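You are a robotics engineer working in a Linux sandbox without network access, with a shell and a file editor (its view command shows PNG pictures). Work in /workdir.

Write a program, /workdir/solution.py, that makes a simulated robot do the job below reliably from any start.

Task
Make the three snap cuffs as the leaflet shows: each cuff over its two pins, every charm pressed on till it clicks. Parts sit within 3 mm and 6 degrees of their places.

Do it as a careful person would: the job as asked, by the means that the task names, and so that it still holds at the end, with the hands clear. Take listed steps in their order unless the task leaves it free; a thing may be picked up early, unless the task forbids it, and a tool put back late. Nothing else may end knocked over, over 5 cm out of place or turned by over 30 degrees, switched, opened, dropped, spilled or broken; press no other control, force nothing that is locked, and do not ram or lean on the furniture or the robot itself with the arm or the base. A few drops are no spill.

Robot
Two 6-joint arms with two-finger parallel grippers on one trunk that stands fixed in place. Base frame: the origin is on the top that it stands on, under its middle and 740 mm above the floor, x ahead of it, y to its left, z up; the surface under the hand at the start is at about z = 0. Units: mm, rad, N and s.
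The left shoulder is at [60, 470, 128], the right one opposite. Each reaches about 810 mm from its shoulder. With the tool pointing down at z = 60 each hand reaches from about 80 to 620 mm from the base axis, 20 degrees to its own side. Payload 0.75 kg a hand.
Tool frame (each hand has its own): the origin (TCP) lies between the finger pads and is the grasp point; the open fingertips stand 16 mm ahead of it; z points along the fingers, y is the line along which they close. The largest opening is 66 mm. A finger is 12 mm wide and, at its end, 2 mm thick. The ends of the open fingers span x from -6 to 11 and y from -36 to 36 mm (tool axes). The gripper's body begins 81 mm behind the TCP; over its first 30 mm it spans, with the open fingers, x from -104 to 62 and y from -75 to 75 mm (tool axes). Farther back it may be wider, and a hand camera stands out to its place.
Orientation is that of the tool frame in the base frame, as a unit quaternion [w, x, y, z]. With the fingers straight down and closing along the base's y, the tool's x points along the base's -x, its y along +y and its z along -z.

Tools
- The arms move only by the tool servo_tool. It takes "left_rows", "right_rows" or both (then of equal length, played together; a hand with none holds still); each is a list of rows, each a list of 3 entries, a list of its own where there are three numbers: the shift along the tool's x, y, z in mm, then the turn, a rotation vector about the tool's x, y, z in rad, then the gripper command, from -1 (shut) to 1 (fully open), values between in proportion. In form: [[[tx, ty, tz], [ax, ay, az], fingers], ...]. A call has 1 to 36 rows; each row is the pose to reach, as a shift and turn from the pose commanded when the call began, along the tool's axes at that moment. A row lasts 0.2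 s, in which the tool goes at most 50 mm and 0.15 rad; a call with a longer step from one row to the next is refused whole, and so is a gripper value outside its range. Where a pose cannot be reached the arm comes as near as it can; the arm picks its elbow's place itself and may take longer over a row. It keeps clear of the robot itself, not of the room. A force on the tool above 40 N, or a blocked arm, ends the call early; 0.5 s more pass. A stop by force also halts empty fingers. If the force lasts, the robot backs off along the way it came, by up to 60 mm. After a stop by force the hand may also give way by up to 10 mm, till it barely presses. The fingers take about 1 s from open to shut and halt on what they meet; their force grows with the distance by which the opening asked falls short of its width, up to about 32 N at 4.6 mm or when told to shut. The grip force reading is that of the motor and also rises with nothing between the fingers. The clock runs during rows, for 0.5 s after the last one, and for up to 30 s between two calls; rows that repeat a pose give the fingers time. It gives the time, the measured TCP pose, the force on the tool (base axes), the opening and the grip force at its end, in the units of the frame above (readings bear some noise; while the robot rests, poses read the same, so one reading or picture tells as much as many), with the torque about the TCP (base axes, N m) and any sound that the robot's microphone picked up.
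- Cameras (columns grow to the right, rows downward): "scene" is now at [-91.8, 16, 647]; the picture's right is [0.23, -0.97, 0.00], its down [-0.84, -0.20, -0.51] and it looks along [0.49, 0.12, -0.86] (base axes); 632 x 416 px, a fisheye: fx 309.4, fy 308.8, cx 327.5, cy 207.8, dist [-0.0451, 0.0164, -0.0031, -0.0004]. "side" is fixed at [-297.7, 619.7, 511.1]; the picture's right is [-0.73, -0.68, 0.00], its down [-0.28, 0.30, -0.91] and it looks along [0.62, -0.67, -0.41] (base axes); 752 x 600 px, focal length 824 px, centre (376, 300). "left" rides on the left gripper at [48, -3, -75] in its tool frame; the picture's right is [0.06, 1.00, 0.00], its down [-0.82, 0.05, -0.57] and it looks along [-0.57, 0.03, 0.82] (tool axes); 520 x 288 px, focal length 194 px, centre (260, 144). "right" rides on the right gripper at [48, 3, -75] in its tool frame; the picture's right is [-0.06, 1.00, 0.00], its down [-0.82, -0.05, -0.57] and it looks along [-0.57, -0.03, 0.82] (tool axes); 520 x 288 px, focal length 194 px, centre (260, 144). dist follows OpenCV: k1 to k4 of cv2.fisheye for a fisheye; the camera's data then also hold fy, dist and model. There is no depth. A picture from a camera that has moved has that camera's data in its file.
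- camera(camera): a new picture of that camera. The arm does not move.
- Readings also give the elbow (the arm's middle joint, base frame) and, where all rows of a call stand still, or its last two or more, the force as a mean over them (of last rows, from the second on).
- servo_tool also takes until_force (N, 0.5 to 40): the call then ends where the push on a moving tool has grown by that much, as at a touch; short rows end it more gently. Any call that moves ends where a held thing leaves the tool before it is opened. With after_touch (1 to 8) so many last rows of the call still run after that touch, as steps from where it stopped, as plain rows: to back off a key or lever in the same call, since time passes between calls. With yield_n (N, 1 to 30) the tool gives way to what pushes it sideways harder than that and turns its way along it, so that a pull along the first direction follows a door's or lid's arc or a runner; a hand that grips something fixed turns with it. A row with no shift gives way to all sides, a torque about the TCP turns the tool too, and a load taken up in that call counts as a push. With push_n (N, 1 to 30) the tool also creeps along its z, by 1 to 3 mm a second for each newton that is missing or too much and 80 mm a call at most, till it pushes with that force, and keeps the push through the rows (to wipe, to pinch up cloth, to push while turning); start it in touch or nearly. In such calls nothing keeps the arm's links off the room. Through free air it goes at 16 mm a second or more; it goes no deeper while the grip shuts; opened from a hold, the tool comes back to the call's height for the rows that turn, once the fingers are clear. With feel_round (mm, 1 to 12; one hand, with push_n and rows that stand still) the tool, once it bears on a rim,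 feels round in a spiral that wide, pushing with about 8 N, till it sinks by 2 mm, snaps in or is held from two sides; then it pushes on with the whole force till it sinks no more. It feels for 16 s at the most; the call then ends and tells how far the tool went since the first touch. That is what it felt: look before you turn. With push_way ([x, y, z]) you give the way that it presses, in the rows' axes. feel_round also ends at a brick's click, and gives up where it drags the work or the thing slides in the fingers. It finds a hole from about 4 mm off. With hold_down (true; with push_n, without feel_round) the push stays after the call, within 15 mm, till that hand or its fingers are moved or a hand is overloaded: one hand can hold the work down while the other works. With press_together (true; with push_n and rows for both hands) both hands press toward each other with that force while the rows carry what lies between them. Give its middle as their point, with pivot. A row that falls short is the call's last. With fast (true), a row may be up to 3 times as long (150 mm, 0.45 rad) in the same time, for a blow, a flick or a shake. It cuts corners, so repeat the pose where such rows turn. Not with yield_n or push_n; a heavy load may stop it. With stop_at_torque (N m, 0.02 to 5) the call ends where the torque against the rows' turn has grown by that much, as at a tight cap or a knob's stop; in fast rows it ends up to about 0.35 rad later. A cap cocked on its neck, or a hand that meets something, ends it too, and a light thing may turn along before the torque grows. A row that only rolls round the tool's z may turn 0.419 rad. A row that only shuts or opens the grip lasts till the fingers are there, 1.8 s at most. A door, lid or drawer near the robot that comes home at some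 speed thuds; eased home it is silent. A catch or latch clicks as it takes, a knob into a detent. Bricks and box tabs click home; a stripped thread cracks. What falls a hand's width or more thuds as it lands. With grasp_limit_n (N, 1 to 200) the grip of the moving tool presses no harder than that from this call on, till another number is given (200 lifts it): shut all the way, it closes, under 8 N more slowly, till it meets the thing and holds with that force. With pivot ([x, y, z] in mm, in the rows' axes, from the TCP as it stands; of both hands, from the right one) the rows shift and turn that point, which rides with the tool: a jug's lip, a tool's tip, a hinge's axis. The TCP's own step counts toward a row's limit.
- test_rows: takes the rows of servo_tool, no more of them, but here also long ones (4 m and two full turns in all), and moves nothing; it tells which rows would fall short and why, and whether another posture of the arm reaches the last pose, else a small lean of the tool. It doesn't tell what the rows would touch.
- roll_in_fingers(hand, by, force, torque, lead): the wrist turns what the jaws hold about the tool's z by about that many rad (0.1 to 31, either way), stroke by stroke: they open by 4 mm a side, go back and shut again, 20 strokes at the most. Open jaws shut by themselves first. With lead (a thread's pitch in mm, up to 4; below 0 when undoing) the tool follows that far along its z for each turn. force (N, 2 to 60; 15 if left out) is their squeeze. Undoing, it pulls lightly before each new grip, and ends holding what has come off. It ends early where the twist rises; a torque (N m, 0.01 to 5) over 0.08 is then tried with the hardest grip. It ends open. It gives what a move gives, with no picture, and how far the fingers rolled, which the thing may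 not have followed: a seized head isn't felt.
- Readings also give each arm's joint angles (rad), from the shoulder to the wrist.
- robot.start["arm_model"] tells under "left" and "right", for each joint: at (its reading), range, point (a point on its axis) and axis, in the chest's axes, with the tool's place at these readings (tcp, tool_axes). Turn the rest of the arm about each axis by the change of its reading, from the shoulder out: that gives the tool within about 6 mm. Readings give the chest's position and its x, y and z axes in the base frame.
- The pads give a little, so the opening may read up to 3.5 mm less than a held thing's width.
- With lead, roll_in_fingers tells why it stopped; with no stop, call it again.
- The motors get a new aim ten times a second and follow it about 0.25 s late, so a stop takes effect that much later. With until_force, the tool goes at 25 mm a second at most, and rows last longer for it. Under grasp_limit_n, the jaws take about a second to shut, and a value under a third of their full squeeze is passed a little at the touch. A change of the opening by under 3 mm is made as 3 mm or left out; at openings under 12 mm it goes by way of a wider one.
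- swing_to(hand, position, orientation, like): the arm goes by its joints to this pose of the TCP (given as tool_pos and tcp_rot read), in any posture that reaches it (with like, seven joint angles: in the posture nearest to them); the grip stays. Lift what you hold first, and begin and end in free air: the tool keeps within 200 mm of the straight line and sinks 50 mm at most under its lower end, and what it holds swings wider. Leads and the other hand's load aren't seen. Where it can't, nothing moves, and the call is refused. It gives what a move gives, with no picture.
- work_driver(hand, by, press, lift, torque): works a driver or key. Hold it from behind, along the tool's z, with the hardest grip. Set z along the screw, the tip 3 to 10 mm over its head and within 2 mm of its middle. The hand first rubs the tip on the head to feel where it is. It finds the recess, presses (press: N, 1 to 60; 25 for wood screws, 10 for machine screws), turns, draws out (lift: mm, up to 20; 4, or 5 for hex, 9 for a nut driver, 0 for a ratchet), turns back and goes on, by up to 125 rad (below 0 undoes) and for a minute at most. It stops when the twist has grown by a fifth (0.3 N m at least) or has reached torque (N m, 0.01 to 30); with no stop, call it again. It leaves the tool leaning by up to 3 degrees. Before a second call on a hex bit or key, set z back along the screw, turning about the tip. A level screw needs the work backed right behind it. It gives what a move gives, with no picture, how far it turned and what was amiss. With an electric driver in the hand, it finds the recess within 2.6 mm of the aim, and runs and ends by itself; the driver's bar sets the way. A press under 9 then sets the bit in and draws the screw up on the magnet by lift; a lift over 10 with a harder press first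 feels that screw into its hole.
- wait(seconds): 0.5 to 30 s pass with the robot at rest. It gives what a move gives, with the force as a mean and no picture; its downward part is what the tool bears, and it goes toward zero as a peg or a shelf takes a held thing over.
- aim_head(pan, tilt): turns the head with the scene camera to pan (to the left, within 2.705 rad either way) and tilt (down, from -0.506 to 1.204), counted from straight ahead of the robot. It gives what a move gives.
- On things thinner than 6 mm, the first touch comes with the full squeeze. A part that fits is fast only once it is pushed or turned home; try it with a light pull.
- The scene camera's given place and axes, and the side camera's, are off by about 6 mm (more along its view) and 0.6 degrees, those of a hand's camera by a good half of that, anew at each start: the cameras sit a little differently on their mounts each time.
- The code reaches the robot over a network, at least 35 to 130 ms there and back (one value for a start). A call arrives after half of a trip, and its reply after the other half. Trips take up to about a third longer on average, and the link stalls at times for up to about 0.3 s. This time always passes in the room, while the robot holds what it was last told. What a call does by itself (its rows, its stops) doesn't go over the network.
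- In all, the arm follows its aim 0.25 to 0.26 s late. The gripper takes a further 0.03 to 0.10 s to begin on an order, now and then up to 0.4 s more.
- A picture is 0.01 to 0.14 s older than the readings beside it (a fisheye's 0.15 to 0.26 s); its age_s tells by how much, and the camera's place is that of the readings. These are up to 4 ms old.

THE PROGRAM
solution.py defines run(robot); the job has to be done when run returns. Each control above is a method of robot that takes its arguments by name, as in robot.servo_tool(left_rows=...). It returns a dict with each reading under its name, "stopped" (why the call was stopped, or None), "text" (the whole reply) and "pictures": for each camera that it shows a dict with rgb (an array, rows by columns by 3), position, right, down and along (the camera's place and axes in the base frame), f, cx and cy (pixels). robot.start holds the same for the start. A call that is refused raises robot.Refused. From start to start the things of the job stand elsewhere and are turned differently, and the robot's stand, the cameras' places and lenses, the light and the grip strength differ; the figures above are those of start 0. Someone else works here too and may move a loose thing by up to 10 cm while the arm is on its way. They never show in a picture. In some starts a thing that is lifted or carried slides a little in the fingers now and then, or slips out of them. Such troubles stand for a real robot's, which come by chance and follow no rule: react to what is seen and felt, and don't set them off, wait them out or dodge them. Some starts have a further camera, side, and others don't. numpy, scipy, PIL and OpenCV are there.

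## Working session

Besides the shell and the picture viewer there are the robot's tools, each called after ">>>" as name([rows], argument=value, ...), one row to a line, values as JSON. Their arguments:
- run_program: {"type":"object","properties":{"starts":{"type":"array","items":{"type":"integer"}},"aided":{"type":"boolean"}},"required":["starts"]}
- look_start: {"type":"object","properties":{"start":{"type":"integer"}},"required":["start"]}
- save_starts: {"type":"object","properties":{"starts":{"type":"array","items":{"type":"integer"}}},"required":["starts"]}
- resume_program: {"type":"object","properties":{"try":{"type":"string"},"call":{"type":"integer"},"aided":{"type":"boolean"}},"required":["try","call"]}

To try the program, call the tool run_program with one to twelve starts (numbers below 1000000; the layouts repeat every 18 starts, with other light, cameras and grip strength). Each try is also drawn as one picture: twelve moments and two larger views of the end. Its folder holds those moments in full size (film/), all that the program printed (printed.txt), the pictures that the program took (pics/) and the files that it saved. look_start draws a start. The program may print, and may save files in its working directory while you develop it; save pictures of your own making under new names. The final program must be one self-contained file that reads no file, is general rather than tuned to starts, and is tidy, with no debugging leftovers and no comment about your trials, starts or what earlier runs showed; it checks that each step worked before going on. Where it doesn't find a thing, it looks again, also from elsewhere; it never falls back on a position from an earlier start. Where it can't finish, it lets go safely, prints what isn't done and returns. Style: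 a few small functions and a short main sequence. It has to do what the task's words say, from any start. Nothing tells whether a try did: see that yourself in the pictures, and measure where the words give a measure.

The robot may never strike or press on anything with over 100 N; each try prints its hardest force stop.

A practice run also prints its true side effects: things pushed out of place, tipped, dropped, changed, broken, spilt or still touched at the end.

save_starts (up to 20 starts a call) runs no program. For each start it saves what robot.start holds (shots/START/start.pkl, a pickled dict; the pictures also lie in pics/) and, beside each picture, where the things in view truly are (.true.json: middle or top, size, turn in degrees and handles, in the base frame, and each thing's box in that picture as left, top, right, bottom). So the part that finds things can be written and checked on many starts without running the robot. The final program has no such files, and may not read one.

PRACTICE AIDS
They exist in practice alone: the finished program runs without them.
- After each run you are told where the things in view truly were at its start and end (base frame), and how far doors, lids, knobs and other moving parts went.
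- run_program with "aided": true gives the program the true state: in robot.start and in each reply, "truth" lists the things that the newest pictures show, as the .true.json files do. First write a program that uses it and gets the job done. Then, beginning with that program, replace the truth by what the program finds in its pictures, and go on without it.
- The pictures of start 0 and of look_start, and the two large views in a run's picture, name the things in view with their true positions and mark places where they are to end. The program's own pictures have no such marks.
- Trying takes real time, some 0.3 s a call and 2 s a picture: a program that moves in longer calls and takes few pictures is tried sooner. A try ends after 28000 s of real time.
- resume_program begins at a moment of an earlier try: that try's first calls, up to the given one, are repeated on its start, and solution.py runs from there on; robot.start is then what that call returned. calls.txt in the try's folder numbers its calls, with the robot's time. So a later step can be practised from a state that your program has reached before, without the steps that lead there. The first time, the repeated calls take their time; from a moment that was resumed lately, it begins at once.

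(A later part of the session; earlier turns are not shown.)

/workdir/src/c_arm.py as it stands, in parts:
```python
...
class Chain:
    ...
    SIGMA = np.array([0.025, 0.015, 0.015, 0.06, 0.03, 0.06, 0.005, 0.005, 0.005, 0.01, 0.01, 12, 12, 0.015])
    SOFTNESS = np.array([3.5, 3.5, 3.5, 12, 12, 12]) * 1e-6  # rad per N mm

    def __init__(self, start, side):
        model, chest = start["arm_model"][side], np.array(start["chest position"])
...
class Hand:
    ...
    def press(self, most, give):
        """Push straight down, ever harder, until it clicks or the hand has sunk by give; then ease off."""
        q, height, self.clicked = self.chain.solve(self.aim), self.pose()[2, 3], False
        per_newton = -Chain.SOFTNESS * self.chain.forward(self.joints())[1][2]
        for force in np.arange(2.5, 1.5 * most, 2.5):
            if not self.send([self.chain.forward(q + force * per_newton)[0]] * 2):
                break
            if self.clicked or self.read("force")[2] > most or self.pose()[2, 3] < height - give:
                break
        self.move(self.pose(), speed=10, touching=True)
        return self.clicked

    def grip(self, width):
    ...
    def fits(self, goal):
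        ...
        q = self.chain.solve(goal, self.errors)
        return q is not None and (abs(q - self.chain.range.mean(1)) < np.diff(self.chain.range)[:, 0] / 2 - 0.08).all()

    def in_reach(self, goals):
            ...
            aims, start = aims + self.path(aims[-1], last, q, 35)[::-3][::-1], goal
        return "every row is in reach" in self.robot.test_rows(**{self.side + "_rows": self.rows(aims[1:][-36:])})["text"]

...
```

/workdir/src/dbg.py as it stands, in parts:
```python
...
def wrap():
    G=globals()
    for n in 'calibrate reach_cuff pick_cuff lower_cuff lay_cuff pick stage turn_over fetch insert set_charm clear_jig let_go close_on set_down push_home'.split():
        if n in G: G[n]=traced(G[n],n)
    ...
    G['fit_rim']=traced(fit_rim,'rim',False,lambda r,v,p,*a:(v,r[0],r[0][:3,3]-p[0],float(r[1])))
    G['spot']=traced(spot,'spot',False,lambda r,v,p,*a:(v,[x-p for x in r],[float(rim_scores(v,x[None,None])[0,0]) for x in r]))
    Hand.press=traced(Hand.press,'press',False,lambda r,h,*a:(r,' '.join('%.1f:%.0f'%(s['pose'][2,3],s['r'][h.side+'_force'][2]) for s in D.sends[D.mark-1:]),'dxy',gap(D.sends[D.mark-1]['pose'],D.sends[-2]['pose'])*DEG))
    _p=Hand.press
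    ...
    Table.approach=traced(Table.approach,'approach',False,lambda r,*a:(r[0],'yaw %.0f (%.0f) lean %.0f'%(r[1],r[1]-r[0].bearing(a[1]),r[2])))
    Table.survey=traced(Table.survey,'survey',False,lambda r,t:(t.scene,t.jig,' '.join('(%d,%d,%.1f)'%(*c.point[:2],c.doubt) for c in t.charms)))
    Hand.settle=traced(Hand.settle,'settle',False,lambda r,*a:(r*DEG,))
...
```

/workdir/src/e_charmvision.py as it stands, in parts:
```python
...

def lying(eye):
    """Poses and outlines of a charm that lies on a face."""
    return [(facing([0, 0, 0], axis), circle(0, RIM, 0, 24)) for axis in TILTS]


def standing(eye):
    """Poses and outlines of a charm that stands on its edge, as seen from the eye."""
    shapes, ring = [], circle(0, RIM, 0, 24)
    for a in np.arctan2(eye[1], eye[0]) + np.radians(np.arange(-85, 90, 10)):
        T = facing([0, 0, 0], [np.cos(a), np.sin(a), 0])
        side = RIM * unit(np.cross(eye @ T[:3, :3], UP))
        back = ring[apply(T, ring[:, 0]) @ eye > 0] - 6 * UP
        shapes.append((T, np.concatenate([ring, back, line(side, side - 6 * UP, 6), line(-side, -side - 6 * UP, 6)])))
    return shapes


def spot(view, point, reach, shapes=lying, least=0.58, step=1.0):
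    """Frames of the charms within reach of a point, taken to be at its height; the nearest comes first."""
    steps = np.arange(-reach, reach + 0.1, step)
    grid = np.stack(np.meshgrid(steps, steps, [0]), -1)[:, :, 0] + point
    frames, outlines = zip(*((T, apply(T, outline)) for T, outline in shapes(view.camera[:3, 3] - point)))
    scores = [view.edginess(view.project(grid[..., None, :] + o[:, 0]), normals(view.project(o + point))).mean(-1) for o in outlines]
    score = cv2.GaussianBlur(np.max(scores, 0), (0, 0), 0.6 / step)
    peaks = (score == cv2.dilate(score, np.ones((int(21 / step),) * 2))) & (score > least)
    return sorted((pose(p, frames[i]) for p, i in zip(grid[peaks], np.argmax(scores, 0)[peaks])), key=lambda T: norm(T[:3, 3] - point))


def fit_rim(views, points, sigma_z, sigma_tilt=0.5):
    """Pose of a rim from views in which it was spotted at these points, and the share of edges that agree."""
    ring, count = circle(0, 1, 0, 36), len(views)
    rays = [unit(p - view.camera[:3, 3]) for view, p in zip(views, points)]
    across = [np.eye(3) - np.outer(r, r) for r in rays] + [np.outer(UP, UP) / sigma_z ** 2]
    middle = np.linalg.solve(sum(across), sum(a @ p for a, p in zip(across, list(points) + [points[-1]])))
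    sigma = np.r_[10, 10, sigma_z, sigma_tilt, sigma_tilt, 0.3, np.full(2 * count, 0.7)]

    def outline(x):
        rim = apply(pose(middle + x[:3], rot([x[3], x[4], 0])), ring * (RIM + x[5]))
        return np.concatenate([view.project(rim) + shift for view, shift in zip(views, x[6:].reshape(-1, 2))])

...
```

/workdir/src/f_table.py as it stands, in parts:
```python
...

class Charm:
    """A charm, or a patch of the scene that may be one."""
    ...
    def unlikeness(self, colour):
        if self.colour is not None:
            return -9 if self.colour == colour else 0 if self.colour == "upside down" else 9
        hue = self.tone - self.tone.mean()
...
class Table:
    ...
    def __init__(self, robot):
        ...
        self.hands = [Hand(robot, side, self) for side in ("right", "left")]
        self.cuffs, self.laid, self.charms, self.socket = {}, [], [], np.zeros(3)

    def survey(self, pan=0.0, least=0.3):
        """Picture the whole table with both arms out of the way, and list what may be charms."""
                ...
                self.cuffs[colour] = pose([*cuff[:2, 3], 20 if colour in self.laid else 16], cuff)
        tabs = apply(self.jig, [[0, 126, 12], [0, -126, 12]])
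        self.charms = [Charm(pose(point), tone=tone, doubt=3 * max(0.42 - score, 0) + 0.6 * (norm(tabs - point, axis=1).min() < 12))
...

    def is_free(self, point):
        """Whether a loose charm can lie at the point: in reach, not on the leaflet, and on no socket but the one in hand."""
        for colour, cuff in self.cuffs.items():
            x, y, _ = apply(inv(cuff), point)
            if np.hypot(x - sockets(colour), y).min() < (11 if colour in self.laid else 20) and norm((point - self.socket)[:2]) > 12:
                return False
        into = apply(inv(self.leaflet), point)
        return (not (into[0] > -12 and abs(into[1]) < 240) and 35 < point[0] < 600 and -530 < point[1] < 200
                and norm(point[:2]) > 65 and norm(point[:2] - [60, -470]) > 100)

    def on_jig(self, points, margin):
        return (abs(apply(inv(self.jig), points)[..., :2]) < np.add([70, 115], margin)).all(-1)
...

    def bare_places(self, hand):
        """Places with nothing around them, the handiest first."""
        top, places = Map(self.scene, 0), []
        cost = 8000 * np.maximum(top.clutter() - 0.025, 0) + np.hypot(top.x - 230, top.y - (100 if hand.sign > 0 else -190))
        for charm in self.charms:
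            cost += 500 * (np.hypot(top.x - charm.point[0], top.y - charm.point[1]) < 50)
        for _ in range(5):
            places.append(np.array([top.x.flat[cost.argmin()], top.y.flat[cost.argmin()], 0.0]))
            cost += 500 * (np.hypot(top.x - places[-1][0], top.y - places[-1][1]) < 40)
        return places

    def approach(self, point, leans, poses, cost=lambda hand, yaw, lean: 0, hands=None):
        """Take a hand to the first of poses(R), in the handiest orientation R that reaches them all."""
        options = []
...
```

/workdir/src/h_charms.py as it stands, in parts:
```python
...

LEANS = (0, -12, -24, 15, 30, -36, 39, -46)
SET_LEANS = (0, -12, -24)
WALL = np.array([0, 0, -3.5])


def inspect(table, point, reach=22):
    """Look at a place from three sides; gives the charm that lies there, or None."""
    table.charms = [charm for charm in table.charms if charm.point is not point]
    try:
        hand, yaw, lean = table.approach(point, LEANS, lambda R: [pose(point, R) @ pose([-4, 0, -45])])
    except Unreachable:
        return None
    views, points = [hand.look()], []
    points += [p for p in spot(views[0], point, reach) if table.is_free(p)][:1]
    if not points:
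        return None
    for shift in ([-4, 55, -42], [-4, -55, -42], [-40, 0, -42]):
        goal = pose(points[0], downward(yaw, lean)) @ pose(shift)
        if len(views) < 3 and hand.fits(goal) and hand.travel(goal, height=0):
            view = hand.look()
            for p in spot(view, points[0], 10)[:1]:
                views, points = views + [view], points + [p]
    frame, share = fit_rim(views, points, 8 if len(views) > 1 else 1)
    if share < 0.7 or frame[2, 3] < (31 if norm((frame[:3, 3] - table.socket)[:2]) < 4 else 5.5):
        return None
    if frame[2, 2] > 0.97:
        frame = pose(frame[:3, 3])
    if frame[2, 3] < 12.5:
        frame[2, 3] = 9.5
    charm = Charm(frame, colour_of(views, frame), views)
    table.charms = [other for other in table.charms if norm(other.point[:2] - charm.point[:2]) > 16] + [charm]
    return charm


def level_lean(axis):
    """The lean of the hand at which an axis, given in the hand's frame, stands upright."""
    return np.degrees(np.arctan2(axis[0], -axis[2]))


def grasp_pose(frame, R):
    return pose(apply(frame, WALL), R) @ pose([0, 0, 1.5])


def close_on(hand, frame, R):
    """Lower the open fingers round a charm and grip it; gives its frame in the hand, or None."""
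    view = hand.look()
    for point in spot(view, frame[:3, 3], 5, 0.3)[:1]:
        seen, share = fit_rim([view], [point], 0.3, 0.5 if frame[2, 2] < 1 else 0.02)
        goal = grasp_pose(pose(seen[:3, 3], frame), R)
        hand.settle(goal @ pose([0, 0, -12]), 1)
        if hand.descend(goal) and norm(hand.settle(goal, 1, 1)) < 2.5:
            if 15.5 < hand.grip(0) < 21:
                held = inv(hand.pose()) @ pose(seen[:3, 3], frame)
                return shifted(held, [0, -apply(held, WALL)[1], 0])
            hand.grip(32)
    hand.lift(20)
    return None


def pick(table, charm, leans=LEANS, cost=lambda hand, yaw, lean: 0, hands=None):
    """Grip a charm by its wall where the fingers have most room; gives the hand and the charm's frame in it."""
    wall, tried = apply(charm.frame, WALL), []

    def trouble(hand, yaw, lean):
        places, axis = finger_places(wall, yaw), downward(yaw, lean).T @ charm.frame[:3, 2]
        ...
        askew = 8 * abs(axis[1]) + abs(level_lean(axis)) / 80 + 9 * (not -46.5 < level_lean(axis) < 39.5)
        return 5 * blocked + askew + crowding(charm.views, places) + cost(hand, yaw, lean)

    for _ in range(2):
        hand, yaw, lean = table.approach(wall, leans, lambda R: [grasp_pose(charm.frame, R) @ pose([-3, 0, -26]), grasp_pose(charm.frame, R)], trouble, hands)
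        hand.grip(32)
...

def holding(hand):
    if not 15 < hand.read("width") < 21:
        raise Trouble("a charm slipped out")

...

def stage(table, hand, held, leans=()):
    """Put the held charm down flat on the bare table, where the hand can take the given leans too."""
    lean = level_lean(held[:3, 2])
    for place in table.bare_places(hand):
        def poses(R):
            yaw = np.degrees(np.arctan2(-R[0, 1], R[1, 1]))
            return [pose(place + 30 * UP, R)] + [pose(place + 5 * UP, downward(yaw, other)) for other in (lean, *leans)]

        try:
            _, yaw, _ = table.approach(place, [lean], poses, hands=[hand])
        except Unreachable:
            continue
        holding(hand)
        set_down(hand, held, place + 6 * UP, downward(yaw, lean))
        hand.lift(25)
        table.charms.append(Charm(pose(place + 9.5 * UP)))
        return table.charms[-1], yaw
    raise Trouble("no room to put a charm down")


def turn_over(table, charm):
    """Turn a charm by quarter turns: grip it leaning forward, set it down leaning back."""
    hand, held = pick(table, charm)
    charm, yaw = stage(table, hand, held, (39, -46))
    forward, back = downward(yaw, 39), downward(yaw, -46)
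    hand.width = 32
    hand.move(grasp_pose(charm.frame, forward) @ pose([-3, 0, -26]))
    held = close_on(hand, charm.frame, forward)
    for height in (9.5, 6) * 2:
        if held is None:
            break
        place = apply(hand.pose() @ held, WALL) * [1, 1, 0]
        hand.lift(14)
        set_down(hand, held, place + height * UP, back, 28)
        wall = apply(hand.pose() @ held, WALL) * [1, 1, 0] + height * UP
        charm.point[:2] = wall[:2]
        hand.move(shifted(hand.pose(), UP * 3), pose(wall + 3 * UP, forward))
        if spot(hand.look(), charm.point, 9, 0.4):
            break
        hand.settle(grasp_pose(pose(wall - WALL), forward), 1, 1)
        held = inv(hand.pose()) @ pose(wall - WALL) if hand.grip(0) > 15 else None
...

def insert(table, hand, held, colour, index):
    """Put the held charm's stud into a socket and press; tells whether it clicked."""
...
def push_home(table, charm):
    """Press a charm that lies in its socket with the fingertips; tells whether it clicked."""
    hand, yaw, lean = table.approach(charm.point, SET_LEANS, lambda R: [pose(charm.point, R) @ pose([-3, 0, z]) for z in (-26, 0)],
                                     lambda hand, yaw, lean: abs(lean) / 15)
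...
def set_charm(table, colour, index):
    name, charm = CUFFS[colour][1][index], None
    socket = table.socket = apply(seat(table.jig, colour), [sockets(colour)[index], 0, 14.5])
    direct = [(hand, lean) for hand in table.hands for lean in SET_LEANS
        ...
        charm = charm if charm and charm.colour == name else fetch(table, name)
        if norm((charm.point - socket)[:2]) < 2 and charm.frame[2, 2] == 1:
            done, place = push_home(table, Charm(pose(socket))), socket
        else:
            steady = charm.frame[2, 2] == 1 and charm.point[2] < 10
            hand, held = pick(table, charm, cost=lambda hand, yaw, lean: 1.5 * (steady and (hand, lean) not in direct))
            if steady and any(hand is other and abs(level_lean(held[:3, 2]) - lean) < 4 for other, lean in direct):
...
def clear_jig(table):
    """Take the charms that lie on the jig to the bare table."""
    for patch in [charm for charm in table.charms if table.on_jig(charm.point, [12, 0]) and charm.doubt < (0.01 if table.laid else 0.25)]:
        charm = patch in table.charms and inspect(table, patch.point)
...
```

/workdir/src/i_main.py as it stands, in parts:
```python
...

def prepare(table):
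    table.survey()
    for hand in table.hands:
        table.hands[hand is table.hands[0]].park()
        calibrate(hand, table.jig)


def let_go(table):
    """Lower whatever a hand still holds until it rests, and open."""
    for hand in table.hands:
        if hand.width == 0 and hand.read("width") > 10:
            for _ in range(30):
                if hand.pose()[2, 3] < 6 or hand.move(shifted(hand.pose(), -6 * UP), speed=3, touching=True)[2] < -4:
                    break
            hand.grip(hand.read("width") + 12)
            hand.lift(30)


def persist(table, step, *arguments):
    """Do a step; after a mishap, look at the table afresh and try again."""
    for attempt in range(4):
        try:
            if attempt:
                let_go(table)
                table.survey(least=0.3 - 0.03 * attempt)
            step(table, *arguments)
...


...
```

View /workdir/v/a.png

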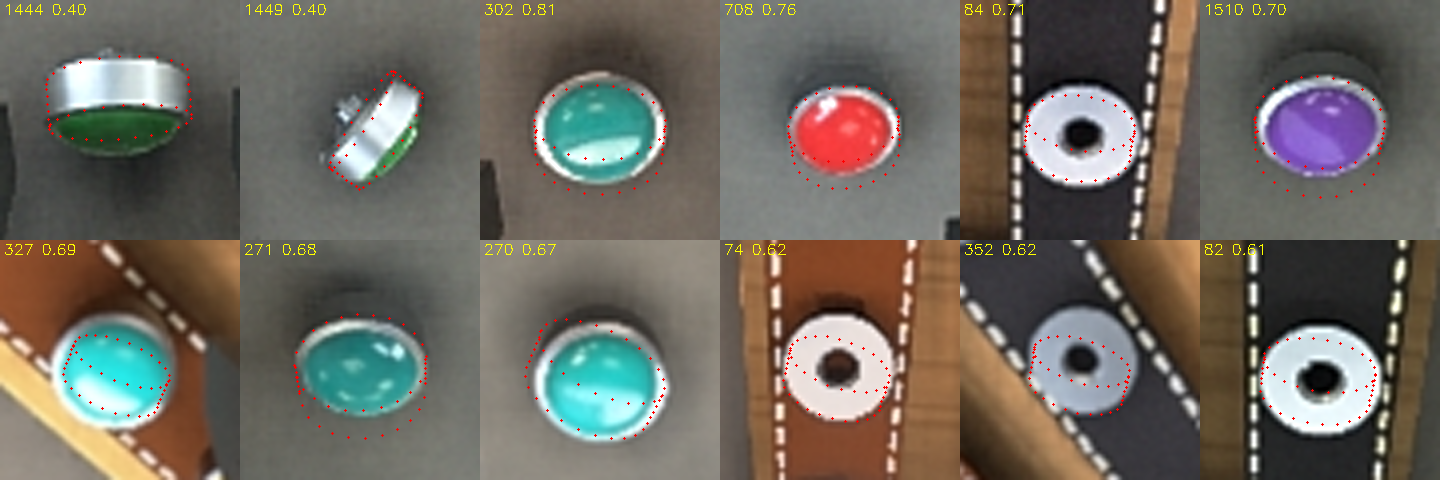

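```bash
cd /workdir; python - <<'E'
from ed import *
cut('src/e_charmvision.py','def lying','def fit_rim','''def lying(eye):
    """Axes and outlines of a charm that lies on a face."""
    return [(axis, apply(facing([0, 0, 0], axis), circle(0, RIM, 0, 24))) for axis in TILTS]


def standing(eye):
    """Axes and outlines of a charm that stands on its edge, as seen from the eye."""
    shapes = []
    for a in np.arctan2(eye[1], eye[0]) + np.radians(np.arange(-85, 90, 10)):
        axis = np.array([np.cos(a), np.sin(a), 0])
        ring, side = apply(facing([0, 0, 0], axis), circle(0, RIM, 0, 36)), RIM * unit(np.cross(eye, axis))
        arc = ring[unit(ring[:, 0]) @ unit(np.cross(axis, side)) > 0.4]
        ends = [line(p - axis, p - 5.5 * axis, 5) for p in (side, -side)]
        shapes.append((unit(axis + 0.12 * UP), np.concatenate([arc, arc - 6.5 * axis, *ends])))
    return shapes


def spot(view, point, reach, shapes=lying, least=0.58, step=1.0):
    """Frames of the charms within reach of a point, taken to be at its height; the nearest comes first."""
    steps = np.arange(-reach, reach + 0.1, step)
    grid = np.stack(np.meshgrid(steps, steps, [0]), -1)[:, :, 0] + point
    axes, outlines = zip(*shapes(view.camera[:3, 3] - point))
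    scores = [view.edginess(view.project(grid[..., None, :] + o[:, 0]), normals(view.project(o + point))).mean(-1) for o in outlines]
    score = cv2.GaussianBlur(np.max(scores, 0), (0, 0), 0.6 / step)
    peaks = (score == cv2.dilate(score, np.ones((int(21 / step),) * 2))) & (score > least)
    return sorted((facing(p, axes[i]) for p, i in zip(grid[peaks], np.argmax(scores, 0)[peaks])), key=lambda T: norm(T[:3, 3] - point))


def spot_standing(view, point, reach, step=1.0):
    """Frames of the charms that stand on their edges, with nothing but plain table around them."""
    def busy(T):
        around = view.project(circle(0, 21, 0, 40)[:, 0] + T[:3, 3])
        return np.percentile(sample(view.grain, around)[:, ::2].sum(1) * sample(view.free, around), 90) > 0.04 ** 2

    return [T for T in spot(view, np.r_[point[:2], RIM], reach, standing, 0.35, step) if not busy(T)]


''')
sub('src/c_arm.py','''        return q is not None and (abs(q - self.chain.range.mean(1)) < np.diff(self.chain.range)[:, 0] / 2 - 0.08).all()
''','''        return q is not None and q[0] < Chain.WAIST and (abs(q - self.chain.range.mean(1)) < np.diff(self.chain.range)[:, 0] / 2 - 0.08).all()
''','''  # rad per N mm
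''','''  # rad per N mm
    WAIST = 1.335  # turned farther inward, the arm meets the robot's body
''',
'''in self.robot.test_rows(**{self.side + "_rows": self.rows(aims[1:][-36:])})["text"]''','''in self.listen(self.robot.test_rows(**{self.side + "_rows": self.rows(aims[1:][-36:])}))["text"]''',
'''        q, height, self.clicked = self.chain.solve(self.aim), self.pose()[2, 3], False
''','''        q, height = self.chain.solve(self.aim), self.pose()[2, 3]
''','''            if not self.send([self.chain.forward(q + force * per_newton)[0]] * 2):
                break
            if self.clicked or self.read("force")[2] > most or self.pose()[2, 3] < height - give:
                break
        self.move(self.pose(), speed=10, touching=True)
        return self.clicked
''','''            if self.clicked or not self.send([self.chain.forward(q + force * per_newton)[0]] * 2):
                break
            if self.read("force")[2] > most or self.pose()[2, 3] < height - give:
                break
        self.move(self.pose(), speed=10, touching=True)
''')
sub('src/f_table.py','''return -9 if self.colour == colour else 0 if self.colour == "upside down" else 9''','''return -9 if self.colour == colour else 0 if self.colour in ("upside down", "on edge") else 9''',
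'''        self.cuffs, self.laid, self.charms, self.socket = {}, [], [], np.zeros(3)
''','''        self.cuffs, self.laid, self.charms, self.blanks, self.socket = {}, [], [], [], np.zeros(3)
''','def survey(self, pan=0.0, least=0.3):','def survey(self, pan=0.0):')
cut('src/f_table.py','        tabs = apply','    def is_free','''        self.charms, tabs, eye = [], apply(self.jig, [[0, 126, 12], [0, -126, 12]]), self.scene.camera[:3, 3]
        for point, tone, score in zip(*top.blobs(0.28)):
            on_cuff = eye + (point - eye) * (eye[2] - 30) / (eye[2] - 10)
            if self.is_free(point) and self.is_free(on_cuff) and all(norm((point - blank)[:2]) > 6 for blank in self.blanks):
                doubt = 2 * max(0.42 - score, 0) + 0.3 * (norm(tabs - point, axis=1).min() < 12 or (self.laid and self.on_jig(point, 10)))
                self.charms.append(Charm(pose(point), tone=tone, doubt=doubt))

    def sweep(self):
        """Search the table piece by piece with the hands' cameras; yields each view with the pieces that it shows."""
        pieces = [np.array([x, y, RIM]) for y in range(-470, 200, 60) for x in range(70, 600, 60) if self.in_bounds([x, y, 0])]
        corners = 35 * circle(0, 1, 0, 8)[:, 0]
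        while pieces:
            piece = pieces.pop(0)
            try:
                hand = self.approach(piece, LEANS, lambda R: [pose(piece, R) @ pose([0, 0, -110])])[0]
            except Unreachable:
                continue
            hand.grip(66)
            view = hand.look()
            shown = [norm(p - view.camera[:3, 3]) < 260 and sample(view.free, view.project(p + corners)).min() > 0.5 for p in pieces]
            yield view, [piece] + list(itertools.compress(pieces, shown))
            pieces = [p for p, done in zip(pieces, shown) if not done]

    def in_bounds(self, point):
        """Whether a point is on the open table, in reach."""
        into = apply(inv(self.leaflet), point)
        return (not (into[0] > -12 and abs(into[1]) < 240) and 35 < point[0] < 600 and -530 < point[1] < 200
                and norm(point[:2]) > 65 and norm(np.subtract(point[:2], [60, -470])) > 100)

''')
cut('src/f_table.py','    def is_free','    def on_jig','''    def is_free(self, point):
        """Whether a loose charm can lie at the point: in bounds, and on no socket but the one in hand."""
        for colour, cuff in self.cuffs.items():
            x, y, _ = apply(inv(cuff), point)
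            if np.hypot(x - sockets(colour), y).min() < (11 if colour in self.laid else 20) and norm((point - self.socket)[:2]) > 12:
                return False
        return self.in_bounds(point)

''')
cut('src/f_table.py','    def bare_places','    def approach','''    def bare_places(self, hand):
        """Places with nothing around them, the handiest first."""
        top = Map(self.scene, 0)
        cost = 8000 * np.maximum(top.clutter() - 0.025, 0) + np.hypot(top.x - 230, top.y - (100 if hand.sign > 0 else -190))
        for x, y, _ in [charm.point for charm in self.charms] + self.blanks:
            cost += 500 * (np.hypot(top.x - x, top.y - y) < 50)
        while cost.min() < 400:
            place = np.array([top.x.flat[cost.argmin()], top.y.flat[cost.argmin()], 0.0])
            cost += 500 * (np.hypot(top.x - place[0], top.y - place[1]) < 30)
            if self.in_bounds(place):
                yield place

''')
sub('src/f_table.py','''class Charm:''','''LEANS = (0, -12, -24, 15, 30, -36, 39, -46)


class Charm:''')
cut('src/h_charms.py','LEANS = (0, -12, -24, 15','def level_lean','''SET_LEANS = (0, -12, -24)
WALL = np.array([0, 0, -3.5])
HOVER = pose([-3, 0, -26])


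def measure_charm(table, hand, R, view, point):
    """Add views from two more sides to the one that shows a rim at the point; gives the charm, or None."""
    views, points = [view], [point]
    for shift in ([-4, 55, -42], [-4, -55, -42], [-40, 0, -42]):
        goal = pose(point, R) @ pose(shift)
        if len(views) < 3 and hand.fits(goal) and hand.travel(goal, height=0):
            view = hand.look()
            for seen in spot(view, point, 12)[:1]:
                views, points = views + [view], points + [seen[:3, 3]]
    frame, share = fit_rim(views, points, 8 if len(views) > 1 else 1)
    if share < 0.5 or not table.is_free(frame[:3, 3]) or frame[2, 3] < (31 if norm((frame[:3, 3] - table.socket)[:2]) < 4 else 5.5):
        return None
    if frame[2, 2] > 0.97:
        frame = pose(frame[:3, 3])
    if frame[2, 3] < 12.5:
        frame[2, 3] = 9.5
    return Charm(frame, colour_of(views, frame), views)


def inspect(table, point, reach=22):
    """Look closely at a place; gives the charm that lies there, or None."""
    table.charms, charm = [other for other in table.charms if other.point is not point], None
    try:
        hand, yaw, lean = table.approach(point, LEANS, lambda R: [pose(point, R) @ pose([-4, 0, -45])])
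    except Unreachable:
        return None
    view = hand.look()
    for seen in [T for T in spot(view, point, reach) if table.is_free(T[:3, 3])][:1]:
        charm = measure_charm(table, hand, downward(yaw, lean), view, seen[:3, 3])
    for seen in [] if charm else spot_standing(view, point, reach)[:1]:
        charm = Charm(seen, "on edge", [view])
    if charm:
        table.charms = [other for other in table.charms if norm(other.point[:2] - charm.point[:2]) > 16] + [charm]
    else:
        table.blanks.append(point)
    return charm


''')
cut('src/h_charms.py','def close_on','def pick','''def close_on(hand, frame, R):
    """Lower the open fingers round a charm and grip it; gives its frame in the hand, or None."""
    view, on_edge = hand.look(), frame[2, 2] < 0.5
    seen = spot(view, frame[:3, 3], 6, standing if on_edge else lying, 0.25 if on_edge else 0.45)
    if not seen:
        hand.lift(20)
        raise Trouble("a charm is no longer where it was seen")
    if not on_edge:
        seen = [pose(fit_rim([view], [seen[0][:3, 3]], 0.3, 0.5 if frame[2, 2] < 1 else 0.02)[0][:3, 3], frame)]
    goal = grasp_pose(seen[0], R)
    hand.settle(goal @ pose([0, 0, -12]), 1)
    if hand.descend(goal) and norm(hand.settle(goal, 1, 1)) < 2.5:
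        if 15.5 < hand.grip(0) < 21:
            held = inv(hand.pose()) @ pose(seen[0][:3, 3], frame)
            return shifted(held, [0, -apply(held, WALL)[1], 0])
        hand.grip(32)
    hand.lift(20)
    return None


''')
sub('src/h_charms.py','''def pick(table, charm, leans=LEANS, cost=lambda hand, yaw, lean: 0, hands=None):''','''def pick(table, charm, cost=lambda hand, lean: 0):''',
'+ cost(hand, yaw, lean)','+ cost(hand, lean)',
'''table.approach(wall, leans, lambda R: [grasp_pose(charm.frame, R) @ pose([-3, 0, -26]), grasp_pose(charm.frame, R)], trouble, hands)''','''table.approach(wall, LEANS, lambda R: [grasp_pose(charm.frame, R) @ T for T in (HOVER, pose())], trouble)''')
cut('src/h_charms.py','def stage','def insert','''def stage(table, hand, held, leans=()):
    """Put the held charm down flat on the bare table, where the hand can take the given leans too."""
    lean = np.clip(level_lean(held[:3, 2]), min(LEANS), max(LEANS))
    for place in table.bare_places(hand):
        def poses(R):
            yaw = np.degrees(np.arctan2(-R[0, 1], R[1, 1]))
            return [pose(place + 5 * UP, downward(yaw, other)) @ T for other in (lean, *leans) for T in (HOVER, pose())]

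        try:
            _, yaw, _ = table.approach(place, [lean], poses, hands=[hand])
        except Unreachable:
            continue
        holding(hand)
        set_down(hand, held, place + 6 * UP, downward(yaw, lean))
        hand.lift(25)
        table.charms.append(Charm(pose(place + RIM * UP)))
        return table.charms[-1], yaw
    raise Trouble("no room to put a charm down")


def quarter_turn(hand, held, R, height):
    """Raise the held charm, lean the hand to R and set it down again; gives the middle of its wall."""
    def wall():
        return np.r_[apply(hand.pose() @ held, WALL)[:2], height]

    place = wall()
    hand.lift(14)
    set_down(hand, held, place, R, 28)
    return wall()


def turn_over(table, charm):
    """Turn a charm by two quarter turns: grip it leaning forward, set it down leaning back. Gives its place."""
    charm, yaw = stage(table, *pick(table, charm), (max(LEANS), min(LEANS)))
    hand, forward, back = table.busy, downward(yaw, max(LEANS)), downward(yaw, min(LEANS))
    hand.width = 32
    hand.move(grasp_pose(charm.frame, forward) @ HOVER)
    held = close_on(hand, charm.frame, forward)
    if held is not None:
        wall = quarter_turn(hand, held, back, RIM)
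        hand.move(shifted(hand.pose(), UP * 3), pose(wall + 3 * UP, forward))
        if not spot(hand.look(), wall, 9):
            hand.settle(grasp_pose(pose(wall - WALL), forward), 1, 1)
            if hand.grip(0) > 15:
                quarter_turn(hand, inv(hand.pose()) @ pose(wall - WALL), back, 6)
        hand.grip(32)
        hand.lift(25)
    return charm.point


def candidates(table, colour):
    """Places where a charm of this colour may lie: those known, those of a new survey, then those seen from close by."""
    for again in (False, True):
        if again:
            table.survey()
        for charm in sorted(table.charms, key=lambda c: c.unlikeness(colour)):
            if charm in table.charms and charm.unlikeness(colour) < 0.6:
                yield charm.point
    for view, pieces in table.sweep():
        for piece in pieces:
            found = spot(view, piece, 32, lying, 0.5, 1.5)
            for T in found or spot_standing(view, piece, 32, 1.5):
                if table.is_free(T[:3, 3]) and (not found or colour_of([view], T) in (colour, "white", "upside down")):
                    yield T[:3, 3]


def fetch(table, colour):
    """Find a charm of this colour and have it lie face up."""
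    for point in candidates(table, colour):
        charm = inspect(table, point)
        for _ in range(4):
            if charm and charm.colour == "upside down":
                charm = inspect(table, turn_over(table, charm), 30)
            elif charm and charm.colour == "on edge":
                charm = inspect(table, stage(table, *pick(table, charm))[0].point, 30)
        if charm and charm.colour == colour:
            return charm
    raise Trouble(f"no {colour} charm was found")


''')
sub('src/h_charms.py','''    charm, yaw = stage(table, *pick(table, charm), (max(LEANS), min(LEANS)))
    hand, forward, back = table.busy, downward(yaw, max(LEANS)), downward(yaw, min(LEANS))
''','''    hand, held = pick(table, charm)
    charm, yaw = stage(table, hand, held, (max(LEANS), min(LEANS)))
    forward, back = downward(yaw, max(LEANS)), downward(yaw, min(LEANS))
''','''    holding(hand)
    cuff, _ =''','''    holding(hand)
    hand.clicked = False
    cuff, _ =''','''    hand.grip(32)
    rim, _ =''','''    hand.clicked = False
    hand.grip(32)
    rim, _ =''','''[pose(charm.point, R) @ pose([-3, 0, z]) for z in (-26, 0)]''','''[pose(charm.point, R) @ T for T in (HOVER, pose())]''',
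'cost=lambda hand, yaw, lean: 1.5 *','lambda hand, lean: 1.5 *',
'''    name, charm = CUFFS[colour][1][index], None
''','''    name, charm, pushed = CUFFS[colour][1][index], None, False
''','''        if norm((charm.point - socket)[:2]) < 2 and charm.frame[2, 2] == 1:
''','''        pushed = not pushed and norm((charm.point - socket)[:2]) < 2.5 and charm.frame[2, 2] == 1
        if pushed:
''','''charm.doubt < (0.01 if table.laid else 0.25)]''','''charm.doubt < 0.2]''')
cut('src/i_main.py','def prepare',None,'''def prepare(table):
    for hand in table.hands:
        table.hands[hand is table.hands[0]].park()
        if len(hand.sightings) < 3:
            calibrate(hand, table.jig)


def let_go(table):
    """Lower whatever a hand still holds until it rests, open, and take both hands out of the way."""
    for hand in table.hands:
        if hand.width == 0 and hand.read("width") > 10:
            for _ in range(30):
                if hand.pose()[2, 3] < 6 or hand.move(shifted(hand.pose(), -6 * UP), speed=3, touching=True)[2] < -4:
                    break
            hand.grip(hand.read("width") + 12)
            hand.lift(30)
        hand.park()


def persist(table, step, *arguments, survey=False):
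    """Do a step; after a mishap, let go, look at the table afresh and try again. Tells whether it was done."""
    for attempt, pan in enumerate((0, 0, 0.25, -0.25)):
        try:
            if attempt or survey:
                let_go(table)
                table.survey(pan)
            step(table, *arguments)
            return True
        except (Trouble, table.robot.Refused) as trouble:
            print(f"Trouble: {trouble}")
    return False


def place_cuff(table, colour):
    clear_jig(table)
    lay_cuff(table, colour)


def run(robot):
    table, undone = Table(robot), []
    ready = persist(table, prepare, survey=True)
    for colour in CUFFS:
        if not (ready and persist(table, place_cuff, colour)):
            undone.append(f"the {colour} cuff")
    for colour, (_, names) in CUFFS.items():
        for index, name in enumerate(names):
            if not (colour in table.laid and persist(table, set_charm, colour, index, survey=colour == table.laid[0] and index == 0)):
                undone.append(f"the {name} charm on the {colour} cuff")
    persist(table, let_go)
    print("Not done: " + ", ".join(undone) if undone else "All three cuffs are made.")
''')
sub('src/dbg.py',"lambda r,v,p,*a:(v,[x-p for x in r],[float(rim_scores(v,x[None,None])[0,0]) for x in r]))","lambda r,v,p,*a:(v,[x[:3,3]-p for x in r],*[x.__name__ for x in a if callable(x)]))",
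"lambda r,t:(t.scene","lambda r,t,*a:(t.scene","let_go close_on","let_go quarter_turn close_on","lambda r,h,*a:(r,' '.join(","lambda r,h,*a:(h.clicked,' '.join(")
E
./mk; grep -n "survey" src/[g-i]*.py
```

```text
src/h_charms.py:165:    """Places where a charm of this colour may lie: those known, those of a new survey, then those seen from close by."""
src/h_charms.py:168:            table.survey()
src/i_main.py:24:def persist(table, step, *arguments, survey=False):
src/i_main.py:28:            if attempt or survey:
src/i_main.py:30:                table.survey(pan)
src/i_main.py:45:    ready = persist(table, prepare, survey=True)
src/i_main.py:51:            if not (colour in table.laid and persist(table, set_charm, colour, index, survey=colour == table.laid[0] and index == 0)):
```

```bash
cd /workdir; python - <<'E'
from ed import *
sub('src/i_main.py','''def prepare(table):
''','''def prepare(table):
    if table.jig is None:
        table.survey()
''','*arguments, survey=False','*arguments','if attempt or survey:','if attempt:','persist(table, prepare, survey=True)','persist(table, prepare)',', survey=colour == table.laid[0] and index == 0','')
sub('src/f_table.py','0.3 * (norm(tabs - point, axis=1).min() < 12 or (self.laid and self.on_jig(point, 10)))','0.4 * (norm(tabs - point, axis=1).min() < 12 or bool(self.laid) and self.on_jig(point, 10))')
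E
cat > src/x8.py <<'E'
def trial(robot):
    table=Table(robot);prepare(table);rng=np.random.default_rng(int(robot.start['left_tool_pos'][0]*10))
    for name in ('white','green','red'):
        try:
            charm=fetch(table,name)
            hand,held=pick(table,charm)
            ap=table.approach;table.approach=lambda p,l,po,hands:ap(p,l,po,lambda *a:3*rng.random(),hands)
            try: charm,yaw=stage(table,hand,held,(39,-46))
            finally: del table.approach
            hand.width=32;hand.move(grasp_pose(charm.frame,downward(yaw,39))@HOVER)
            held=close_on(hand,charm.frame,downward(yaw,39));quarter_turn(hand,held,downward(yaw,-46),RIM);hand.grip(32);hand.lift(25)
            log('STOOD',name,charm.point,yaw)
            table.survey()
            if name=='white':
                for view,pieces in table.sweep(): log('SWEEP',view,len(pieces),str([list(p[:2].astype(int)) for p in pieces]).replace('np.int64','').replace('(','').replace(')',''))
            for _ in range(3):
                c=inspect(table,charm.point,30)
                log('SEEN',c)
                if not c or c.colour!='on edge': break
                charm=stage(table,*pick(table,c))[0]
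        except Trouble as t: log('TROUBLE',t);let_go(table)
    let_go(table)
E
./mk src/x8.py
```

```text
(no output)
```

>>> run_program(starts=[9,16,7,4], aided=true)

```text
start 9: the program ran to its end; ended at 603 s after 402 calls; force stops 0; side effects: none; picture: runs/026_start9/film.png
truly, at the start (base frame, mm): brown leather cuff middle [292.0, 197.0, 20.0], turned -5.0 degrees; black leather cuff middle [299.0, 280.0, 20.0], turned -5.0 degrees; beige leather cuff middle [296.0, 238.0, 20.0], turned -5.0 degrees; teal snap charm middle [425.0, -6.0, 7.0], turned -48.0 degrees; yellow snap charm middle [158.0, -124.0, 7.0], turned 122.0 degrees; teal snap charm middle [498.0, -161.0, 7.0], turned 83.0 degrees; red snap charm middle [288.0, -156.0, 7.0], turned 77.0 degrees; white snap charm middle [216.0, 66.0, 7.0], turned -157.0 degrees; white snap charm middle [401.0, -111.0, 7.0], turned -19.0 degrees; red snap charm middle [370.0, 14.0, 19.0], turned 138.0 degrees; purple snap charm middle [424.0, -261.0, 7.0], turned 38.0 degrees; green snap charm middle [160.0, -307.0, 7.0], turned 132.0 degrees; purple snap charm middle [173.0, -358.0, 7.0], turned 168.0 degrees; cuff rest middle [296.0, 238.0, 8.0], turned -95.0 degrees; cuff leaflet middle [588.0, 112.0, 133.0], turned -80.0 degrees; charm board middle [310.0, -245.0, 7.0], turned -90.0 degrees
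truly, at the end (base frame, mm): brown leather cuff middle [292.0, 197.0, 20.0], turned -5.0 degrees; black leather cuff middle [299.0, 280.0, 20.0], turned -5.0 degrees; beige leather cuff middle [296.0, 238.0, 20.0], turned -5.0 degrees; teal snap charm middle [425.0, -6.0, 7.0], turned -48.0 degrees; yellow snap charm middle [158.0, -124.0, 7.0], turned 122.0 degrees; teal snap charm middle [498.0, -161.0, 7.0], turned 83.0 degrees; red snap charm middle [288.0, -156.0, 7.0], turned 77.0 degrees; white snap charm middle [212.0, 145.0, 7.0], turned -123.0 degrees; white snap charm middle [401.0, -111.0, 7.0], turned -19.0 degrees; red snap charm middle [142.0, -191.0, 7.0], turned 119.0 degrees; purple snap charm middle [424.0, -261.0, 7.0], turned 38.0 degrees; green snap charm middle [179.0, -211.0, 7.0], turned -160.0 degrees; purple snap charm middle [173.0, -358.0, 7.0], turned 168.0 degrees; teal round bead middle [291.0, 464.0, 15.0], turned 90.0 degrees; red letter bead middle [291.0, 502.0, 15.0], turned -90.0 degrees; white round bead middle [329.0, 464.0, 15.0], turned 90.0 degrees
calls 402 tests 87 clock 603.3 cpu 33 snaps 0

start 16: the program ran to its end; ended at 660 s after 423 calls; force stops 0; side effects: none; picture: runs/026_start16/film.png
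truly, at the start (base frame, mm): brown leather cuff middle [274.0, 135.0, 20.0], turned -4.0 degrees; black leather cuff middle [280.0, 219.0, 20.0], turned -4.0 degrees; beige leather cuff middle [277.0, 177.0, 20.0], turned -4.0 degrees; teal snap charm middle [305.0, -404.0, 7.0], turned 52.0 degrees; yellow snap charm middle [330.0, -183.0, 7.0], turned 7.0 degrees; teal snap charm middle [135.0, -88.0, 7.0], turned 99.0 degrees; red snap charm middle [531.0, -260.0, 7.0], turned 68.0 degrees; white snap charm middle [123.0, -273.0, 7.0], turned 65.0 degrees; white snap charm middle [400.0, -75.0, 7.0], turned -124.0 degrees; red snap charm middle [337.0, -140.0, 7.0], turned -33.0 degrees; purple snap charm middle [332.0, -380.0, 7.0], turned -140.0 degrees; green snap charm middle [391.0, -191.0, 7.0], turned -45.0 degrees; purple snap charm middle [67.0, -329.0, 7.0], turned -150.0 degrees; cuff rest middle [277.0, 177.0, 8.0], turned -94.0 degrees; cuff leaflet middle [570.0, 37.0, 133.0], turned -77.0 degrees; charm board middle [260.0, -295.0, 7.0], turned -90.0 degrees
truly, at the end (base frame, mm): brown leather cuff middle [274.0, 135.0, 20.0], turned -4.0 degrees; black leather cuff middle [280.0, 219.0, 20.0], turned -4.0 degrees; beige leather cuff middle [277.0, 177.0, 20.0], turned -4.0 degrees; teal snap charm middle [305.0, -404.0, 7.0], turned 52.0 degrees; yellow snap charm middle [330.0, -183.0, 7.0], turned 7.0 degrees; teal snap charm middle [135.0, -88.0, 7.0], turned 99.0 degrees; red snap charm middle [531.0, -260.0, 7.0], turned 68.0 degrees; white snap charm middle [151.0, -213.0, 7.0], turned -10.0 degrees; white snap charm middle [400.0, -75.0, 7.0], turned -124.0 degrees; red snap charm middle [140.0, -266.0, 7.0], turned -36.0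 degrees; purple snap charm middle [332.0, -380.0, 7.0], turned -140.0 degrees; green snap charm middle [134.0, -167.0, 7.0], turned -133.0 degrees; purple snap charm middle [67.0, -329.0, 7.0], turned -150.0 degrees; black round bead middle [317.0, 452.0, 15.0], turned 90.0 degrees; black round bead middle [279.0, 452.0, 15.0], turned 90.0 degrees; white round bead middle [279.0, 414.0, 15.0], turned 90.0 degrees
calls 423 tests 88 clock 660.1 cpu 37 snaps 0

start 7: the program ran to its end; ended at 852 s after 627 calls; force stops 0; side effects: none; picture: runs/026_start7/film.png
truly, at the start (base frame, mm): brown leather cuff middle [297.0, 181.0, 20.0], turned -20.0 degrees; black leather cuff middle [325.0, 260.0, 20.0], turned -20.0 degrees; beige leather cuff middle [311.0, 220.0, 20.0], turned -20.0 degrees; teal snap charm middle [323.0, -370.0, 7.0], turned -2.0 degrees; yellow snap charm middle [490.0, -306.0, 7.0], turned 83.0 degrees; teal snap charm middle [103.0, 24.0, 7.0], turned 53.0 degrees; red snap charm middle [325.0, -138.0, 7.0], turned 134.0 degrees; white snap charm middle [437.0, -116.0, 7.0], turned -18.0 degrees; white snap charm middle [179.0, -78.0, 7.0], turned -70.0 degrees; red snap charm middle [67.0, -132.0, 7.0], turned 48.0 degrees; purple snap charm middle [416.0, 76.0, 7.0], turned 118.0 degrees; green snap charm middle [429.0, -196.0, 7.0], turned -11.0 degrees; purple snap charm middle [460.0, 10.0, 7.0], turned -74.0 degrees; charm board middle [328.0, -250.0, 7.0], turned -86.0 degrees; cuff rest middle [311.0, 220.0, 8.0], turned -110.0 degrees; cuff leaflet middle [625.0, 10.0, 133.0], turned -80.0 degrees
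truly, at the end (base frame, mm): brown leather cuff middle [297.0, 181.0, 20.0], turned -20.0 degrees; black leather cuff middle [325.0, 260.0, 20.0], turned -20.0 degrees; beige leather cuff middle [311.0, 220.0, 20.0], turned -20.0 degrees; teal snap charm middle [323.0, -370.0, 7.0], turned -2.0 degrees; yellow snap charm middle [490.0, -306.0, 7.0], turned 83.0 degrees; teal snap charm middle [103.0, 24.0, 7.0], turned 53.0 degrees; red snap charm middle [183.0, -206.0, 7.0], turned 139.0 degrees; white snap charm middle [437.0, -116.0, 7.0], turned -18.0 degrees; white snap charm middle [213.0, -170.0, 7.0], turned -178.0 degrees; red snap charm middle [67.0, -132.0, 7.0], turned 48.0 degrees; purple snap charm middle [416.0, 76.0, 7.0], turned 118.0 degrees; green snap charm middle [429.0, -196.0, 7.0], turned -11.0 degrees; purple snap charm middle [460.0, 10.0, 7.0], turned -74.0 degrees; blue letter bead middle [291.0, 426.0, 15.0], turned -90.0 degrees; red letter bead middle [291.0, 502.0, 15.0], turned -90.0 degrees; pink letter bead middle [367.0, 426.0, 15.0], turned -90.0 degrees
calls 627 tests 157 clock 852.3 cpu 46 snaps 0

start 4: the program ran to its end; ended at 722 s after 467 calls; force stops 0; side effects: none; picture: runs/026_start4/film.png
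truly, at the start (base frame, mm): brown leather cuff middle [324.0, 172.0, 20.0], turned -16.0 degrees; black leather cuff middle [347.0, 252.0, 20.0], turned -16.0 degrees; beige leather cuff middle [336.0, 212.0, 20.0], turned -16.0 degrees; teal snap charm middle [407.0, -18.0, 7.0], turned -116.0 degrees; yellow snap charm middle [179.0, -102.0, 7.0], turned -38.0 degrees; teal snap charm middle [328.0, -213.0, 7.0], turned -71.0 degrees; white snap charm middle [68.0, -265.0, 7.0], turned -63.0 degrees; white snap charm middle [395.0, -201.0, 7.0], turned 42.0 degrees; red snap charm middle [195.0, 14.0, 7.0], turned -177.0 degrees; purple snap charm middle [384.0, -366.0, 7.0], turned -64.0 degrees; green snap charm middle [265.0, -146.0, 15.0], turned 96.0 degrees; purple snap charm middle [211.0, -15.0, 7.0], turned 48.0 degrees; cuff rest middle [336.0, 212.0, 8.0], turned -106.0 degrees; charm board middle [206.0, -221.0, 7.0], turned -78.0 degrees; orange letter bead middle [329.0, 388.0, 15.0], turned -90.0 degrees; yellow letter bead middle [367.0, 388.0, 15.0], turned -90.0 degrees
truly, at the end (base frame, mm): brown leather cuff middle [324.0, 172.0, 20.0], turned -16.0 degrees; black leather cuff middle [347.0, 252.0, 20.0], turned -16.0 degrees; beige leather cuff middle [336.0, 212.0, 20.0], turned -16.0 degrees; teal snap charm middle [407.0, -18.0, 7.0], turned -116.0 degrees; yellow snap charm middle [179.0, -102.0, 7.0], turned -38.0 degrees; teal snap charm middle [328.0, -213.0, 7.0], turned -71.0 degrees; white snap charm middle [125.0, -138.0, 7.0], turned -120.0 degrees; white snap charm middle [395.0, -201.0, 7.0], turned 42.0 degrees; red snap charm middle [343.0, -270.0, 7.0], turned 171.0 degrees; purple snap charm middle [384.0,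 -366.0, 7.0], turned -64.0 degrees; green snap charm middle [261.0, -318.0, 7.0], turned 53.0 degrees; purple snap charm middle [211.0, -15.0, 7.0], turned 48.0 degrees; teal round bead middle [291.0, 464.0, 15.0], turned 90.0 degrees; white round bead middle [329.0, 464.0, 15.0], turned 90.0 degrees; red letter bead middle [291.0, 502.0, 15.0], turned -90.0 degrees; blue letter bead middle [291.0, 426.0, 15.0], turned -90.0 degrees
calls 467 tests 104 clock 721.8 cpu 36 snaps 0
```

```bash
cd /workdir; for s in 9 16 7 4; do echo == $s; grep -E "STOOD|SEEN|TROUBLE|>>|!!|turn_over ->" runs/026_start$s/trace.txt | grep -v "approach !!" | sed -E -e 's/^ *([0-9]+) +[0-9]+ +/\1 /' | cut -c1-130; grep -c SWEEP runs/026_start$s/trace.txt; done; grep "test " runs/026_*/trace.txt | wc -l
```

```text
== 9
93 STOOD white [208.  118.    9.5] -97.21
269 SEEN Charm(upside down T(215.2 133.2 9.5 y0.0 t0) n3)
310 STOOD green [ 200.  -176.     9.5] 94.55
318 SEEN Charm(on edge T(205.0 -181.0 9.5 y0.1 t83) n1)
345 SEEN Charm(green T(182.5 -217.8 9.5 y0.0 t0) n3)
385 STOOD red [ 148.  -180.     9.5] 73.14
388 >> right hand out of reach, approached as far as the arm can: row 11 (row 11: the arm can't take that pose from this postur
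400 SEEN Charm(upside down T(146.3 -197.7 9.5 y0.0 t0) n3)
40
== 16
89 STOOD white [ 390.  -246.     9.5] 94.18
241 SEEN Charm(on edge T(387.0 -249.0 9.5 y4.2 t83) n1)
268 SEEN Charm(white T(153.4 -215.0 9.5 y0.0 t0) n3)
308 STOOD green [ 390.  -298.     9.5] 72.54
316 SEEN Charm(on edge T(389.0 -299.0 9.5 y-15.9 t83) n1)
348 SEEN Charm(green T(136.5 -168.1 9.5 y0.0 t0) n3)
386 STOOD red [ 386.  -220.     9.5] 67.49
394 SEEN Charm(on edge T(382.0 -222.0 9.5 y-16.6 t83) n1)
421 SEEN Charm(red T(143.0 -267.6 9.5 y0.0 t0) n3)
35
== 7
95 STOOD white [ 206.  -254.     9.5] 100.94
296 SEEN Charm(on edge T(212.0 -254.0 9.5 y10.8 t83) n1)
324 SEEN Charm(white T(214.1 -160.4 9.5 y0.0 t0) n3)
537 close_on !! Trouble('a charm is no longer where it was seen')
537 pick !! Trouble('a charm is no longer where it was seen')
537 turn_over !! Trouble('a charm is no longer where it was seen')
537 fetch !! Trouble('a charm is no longer where it was seen')
537 TROUBLE a charm is no longer where it was seen
589 STOOD red [ 198.  -240.     9.5] 104.04
597 SEEN Charm(on edge T(206.0 -239.0 9.5 y36.5 t83) n1)
625 SEEN Charm(red T(184.3 -197.5 9.5 y0.0 t0) n3)
45
== 4
89 STOOD white [ 260.  -318.     9.5] 82.25
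277 SEEN Charm(on edge T(260.0 -319.0 9.5 y-11.8 t83) n1)
302 SEEN Charm(white T(128.4 -136.6 9.5 y0.0 t0) n2)
344 STOOD green [ 344.  -268.     9.5] 50.44
353 SEEN Charm(on edge T(341.0 -266.0 9.5 y-30.4 t83) n1)
382 SEEN Charm(green T(264.0 -315.5 9.5 y0.0 t0) n3)
431 STOOD red [ 214.  -328.     9.5] 117.70
439 SEEN Charm(on edge T(215.0 -328.0 9.5 y19.2 t83) n1)
465 SEEN Charm(red T(346.3 -268.2 9.5 y0.0 t0) n3)
44
10
```

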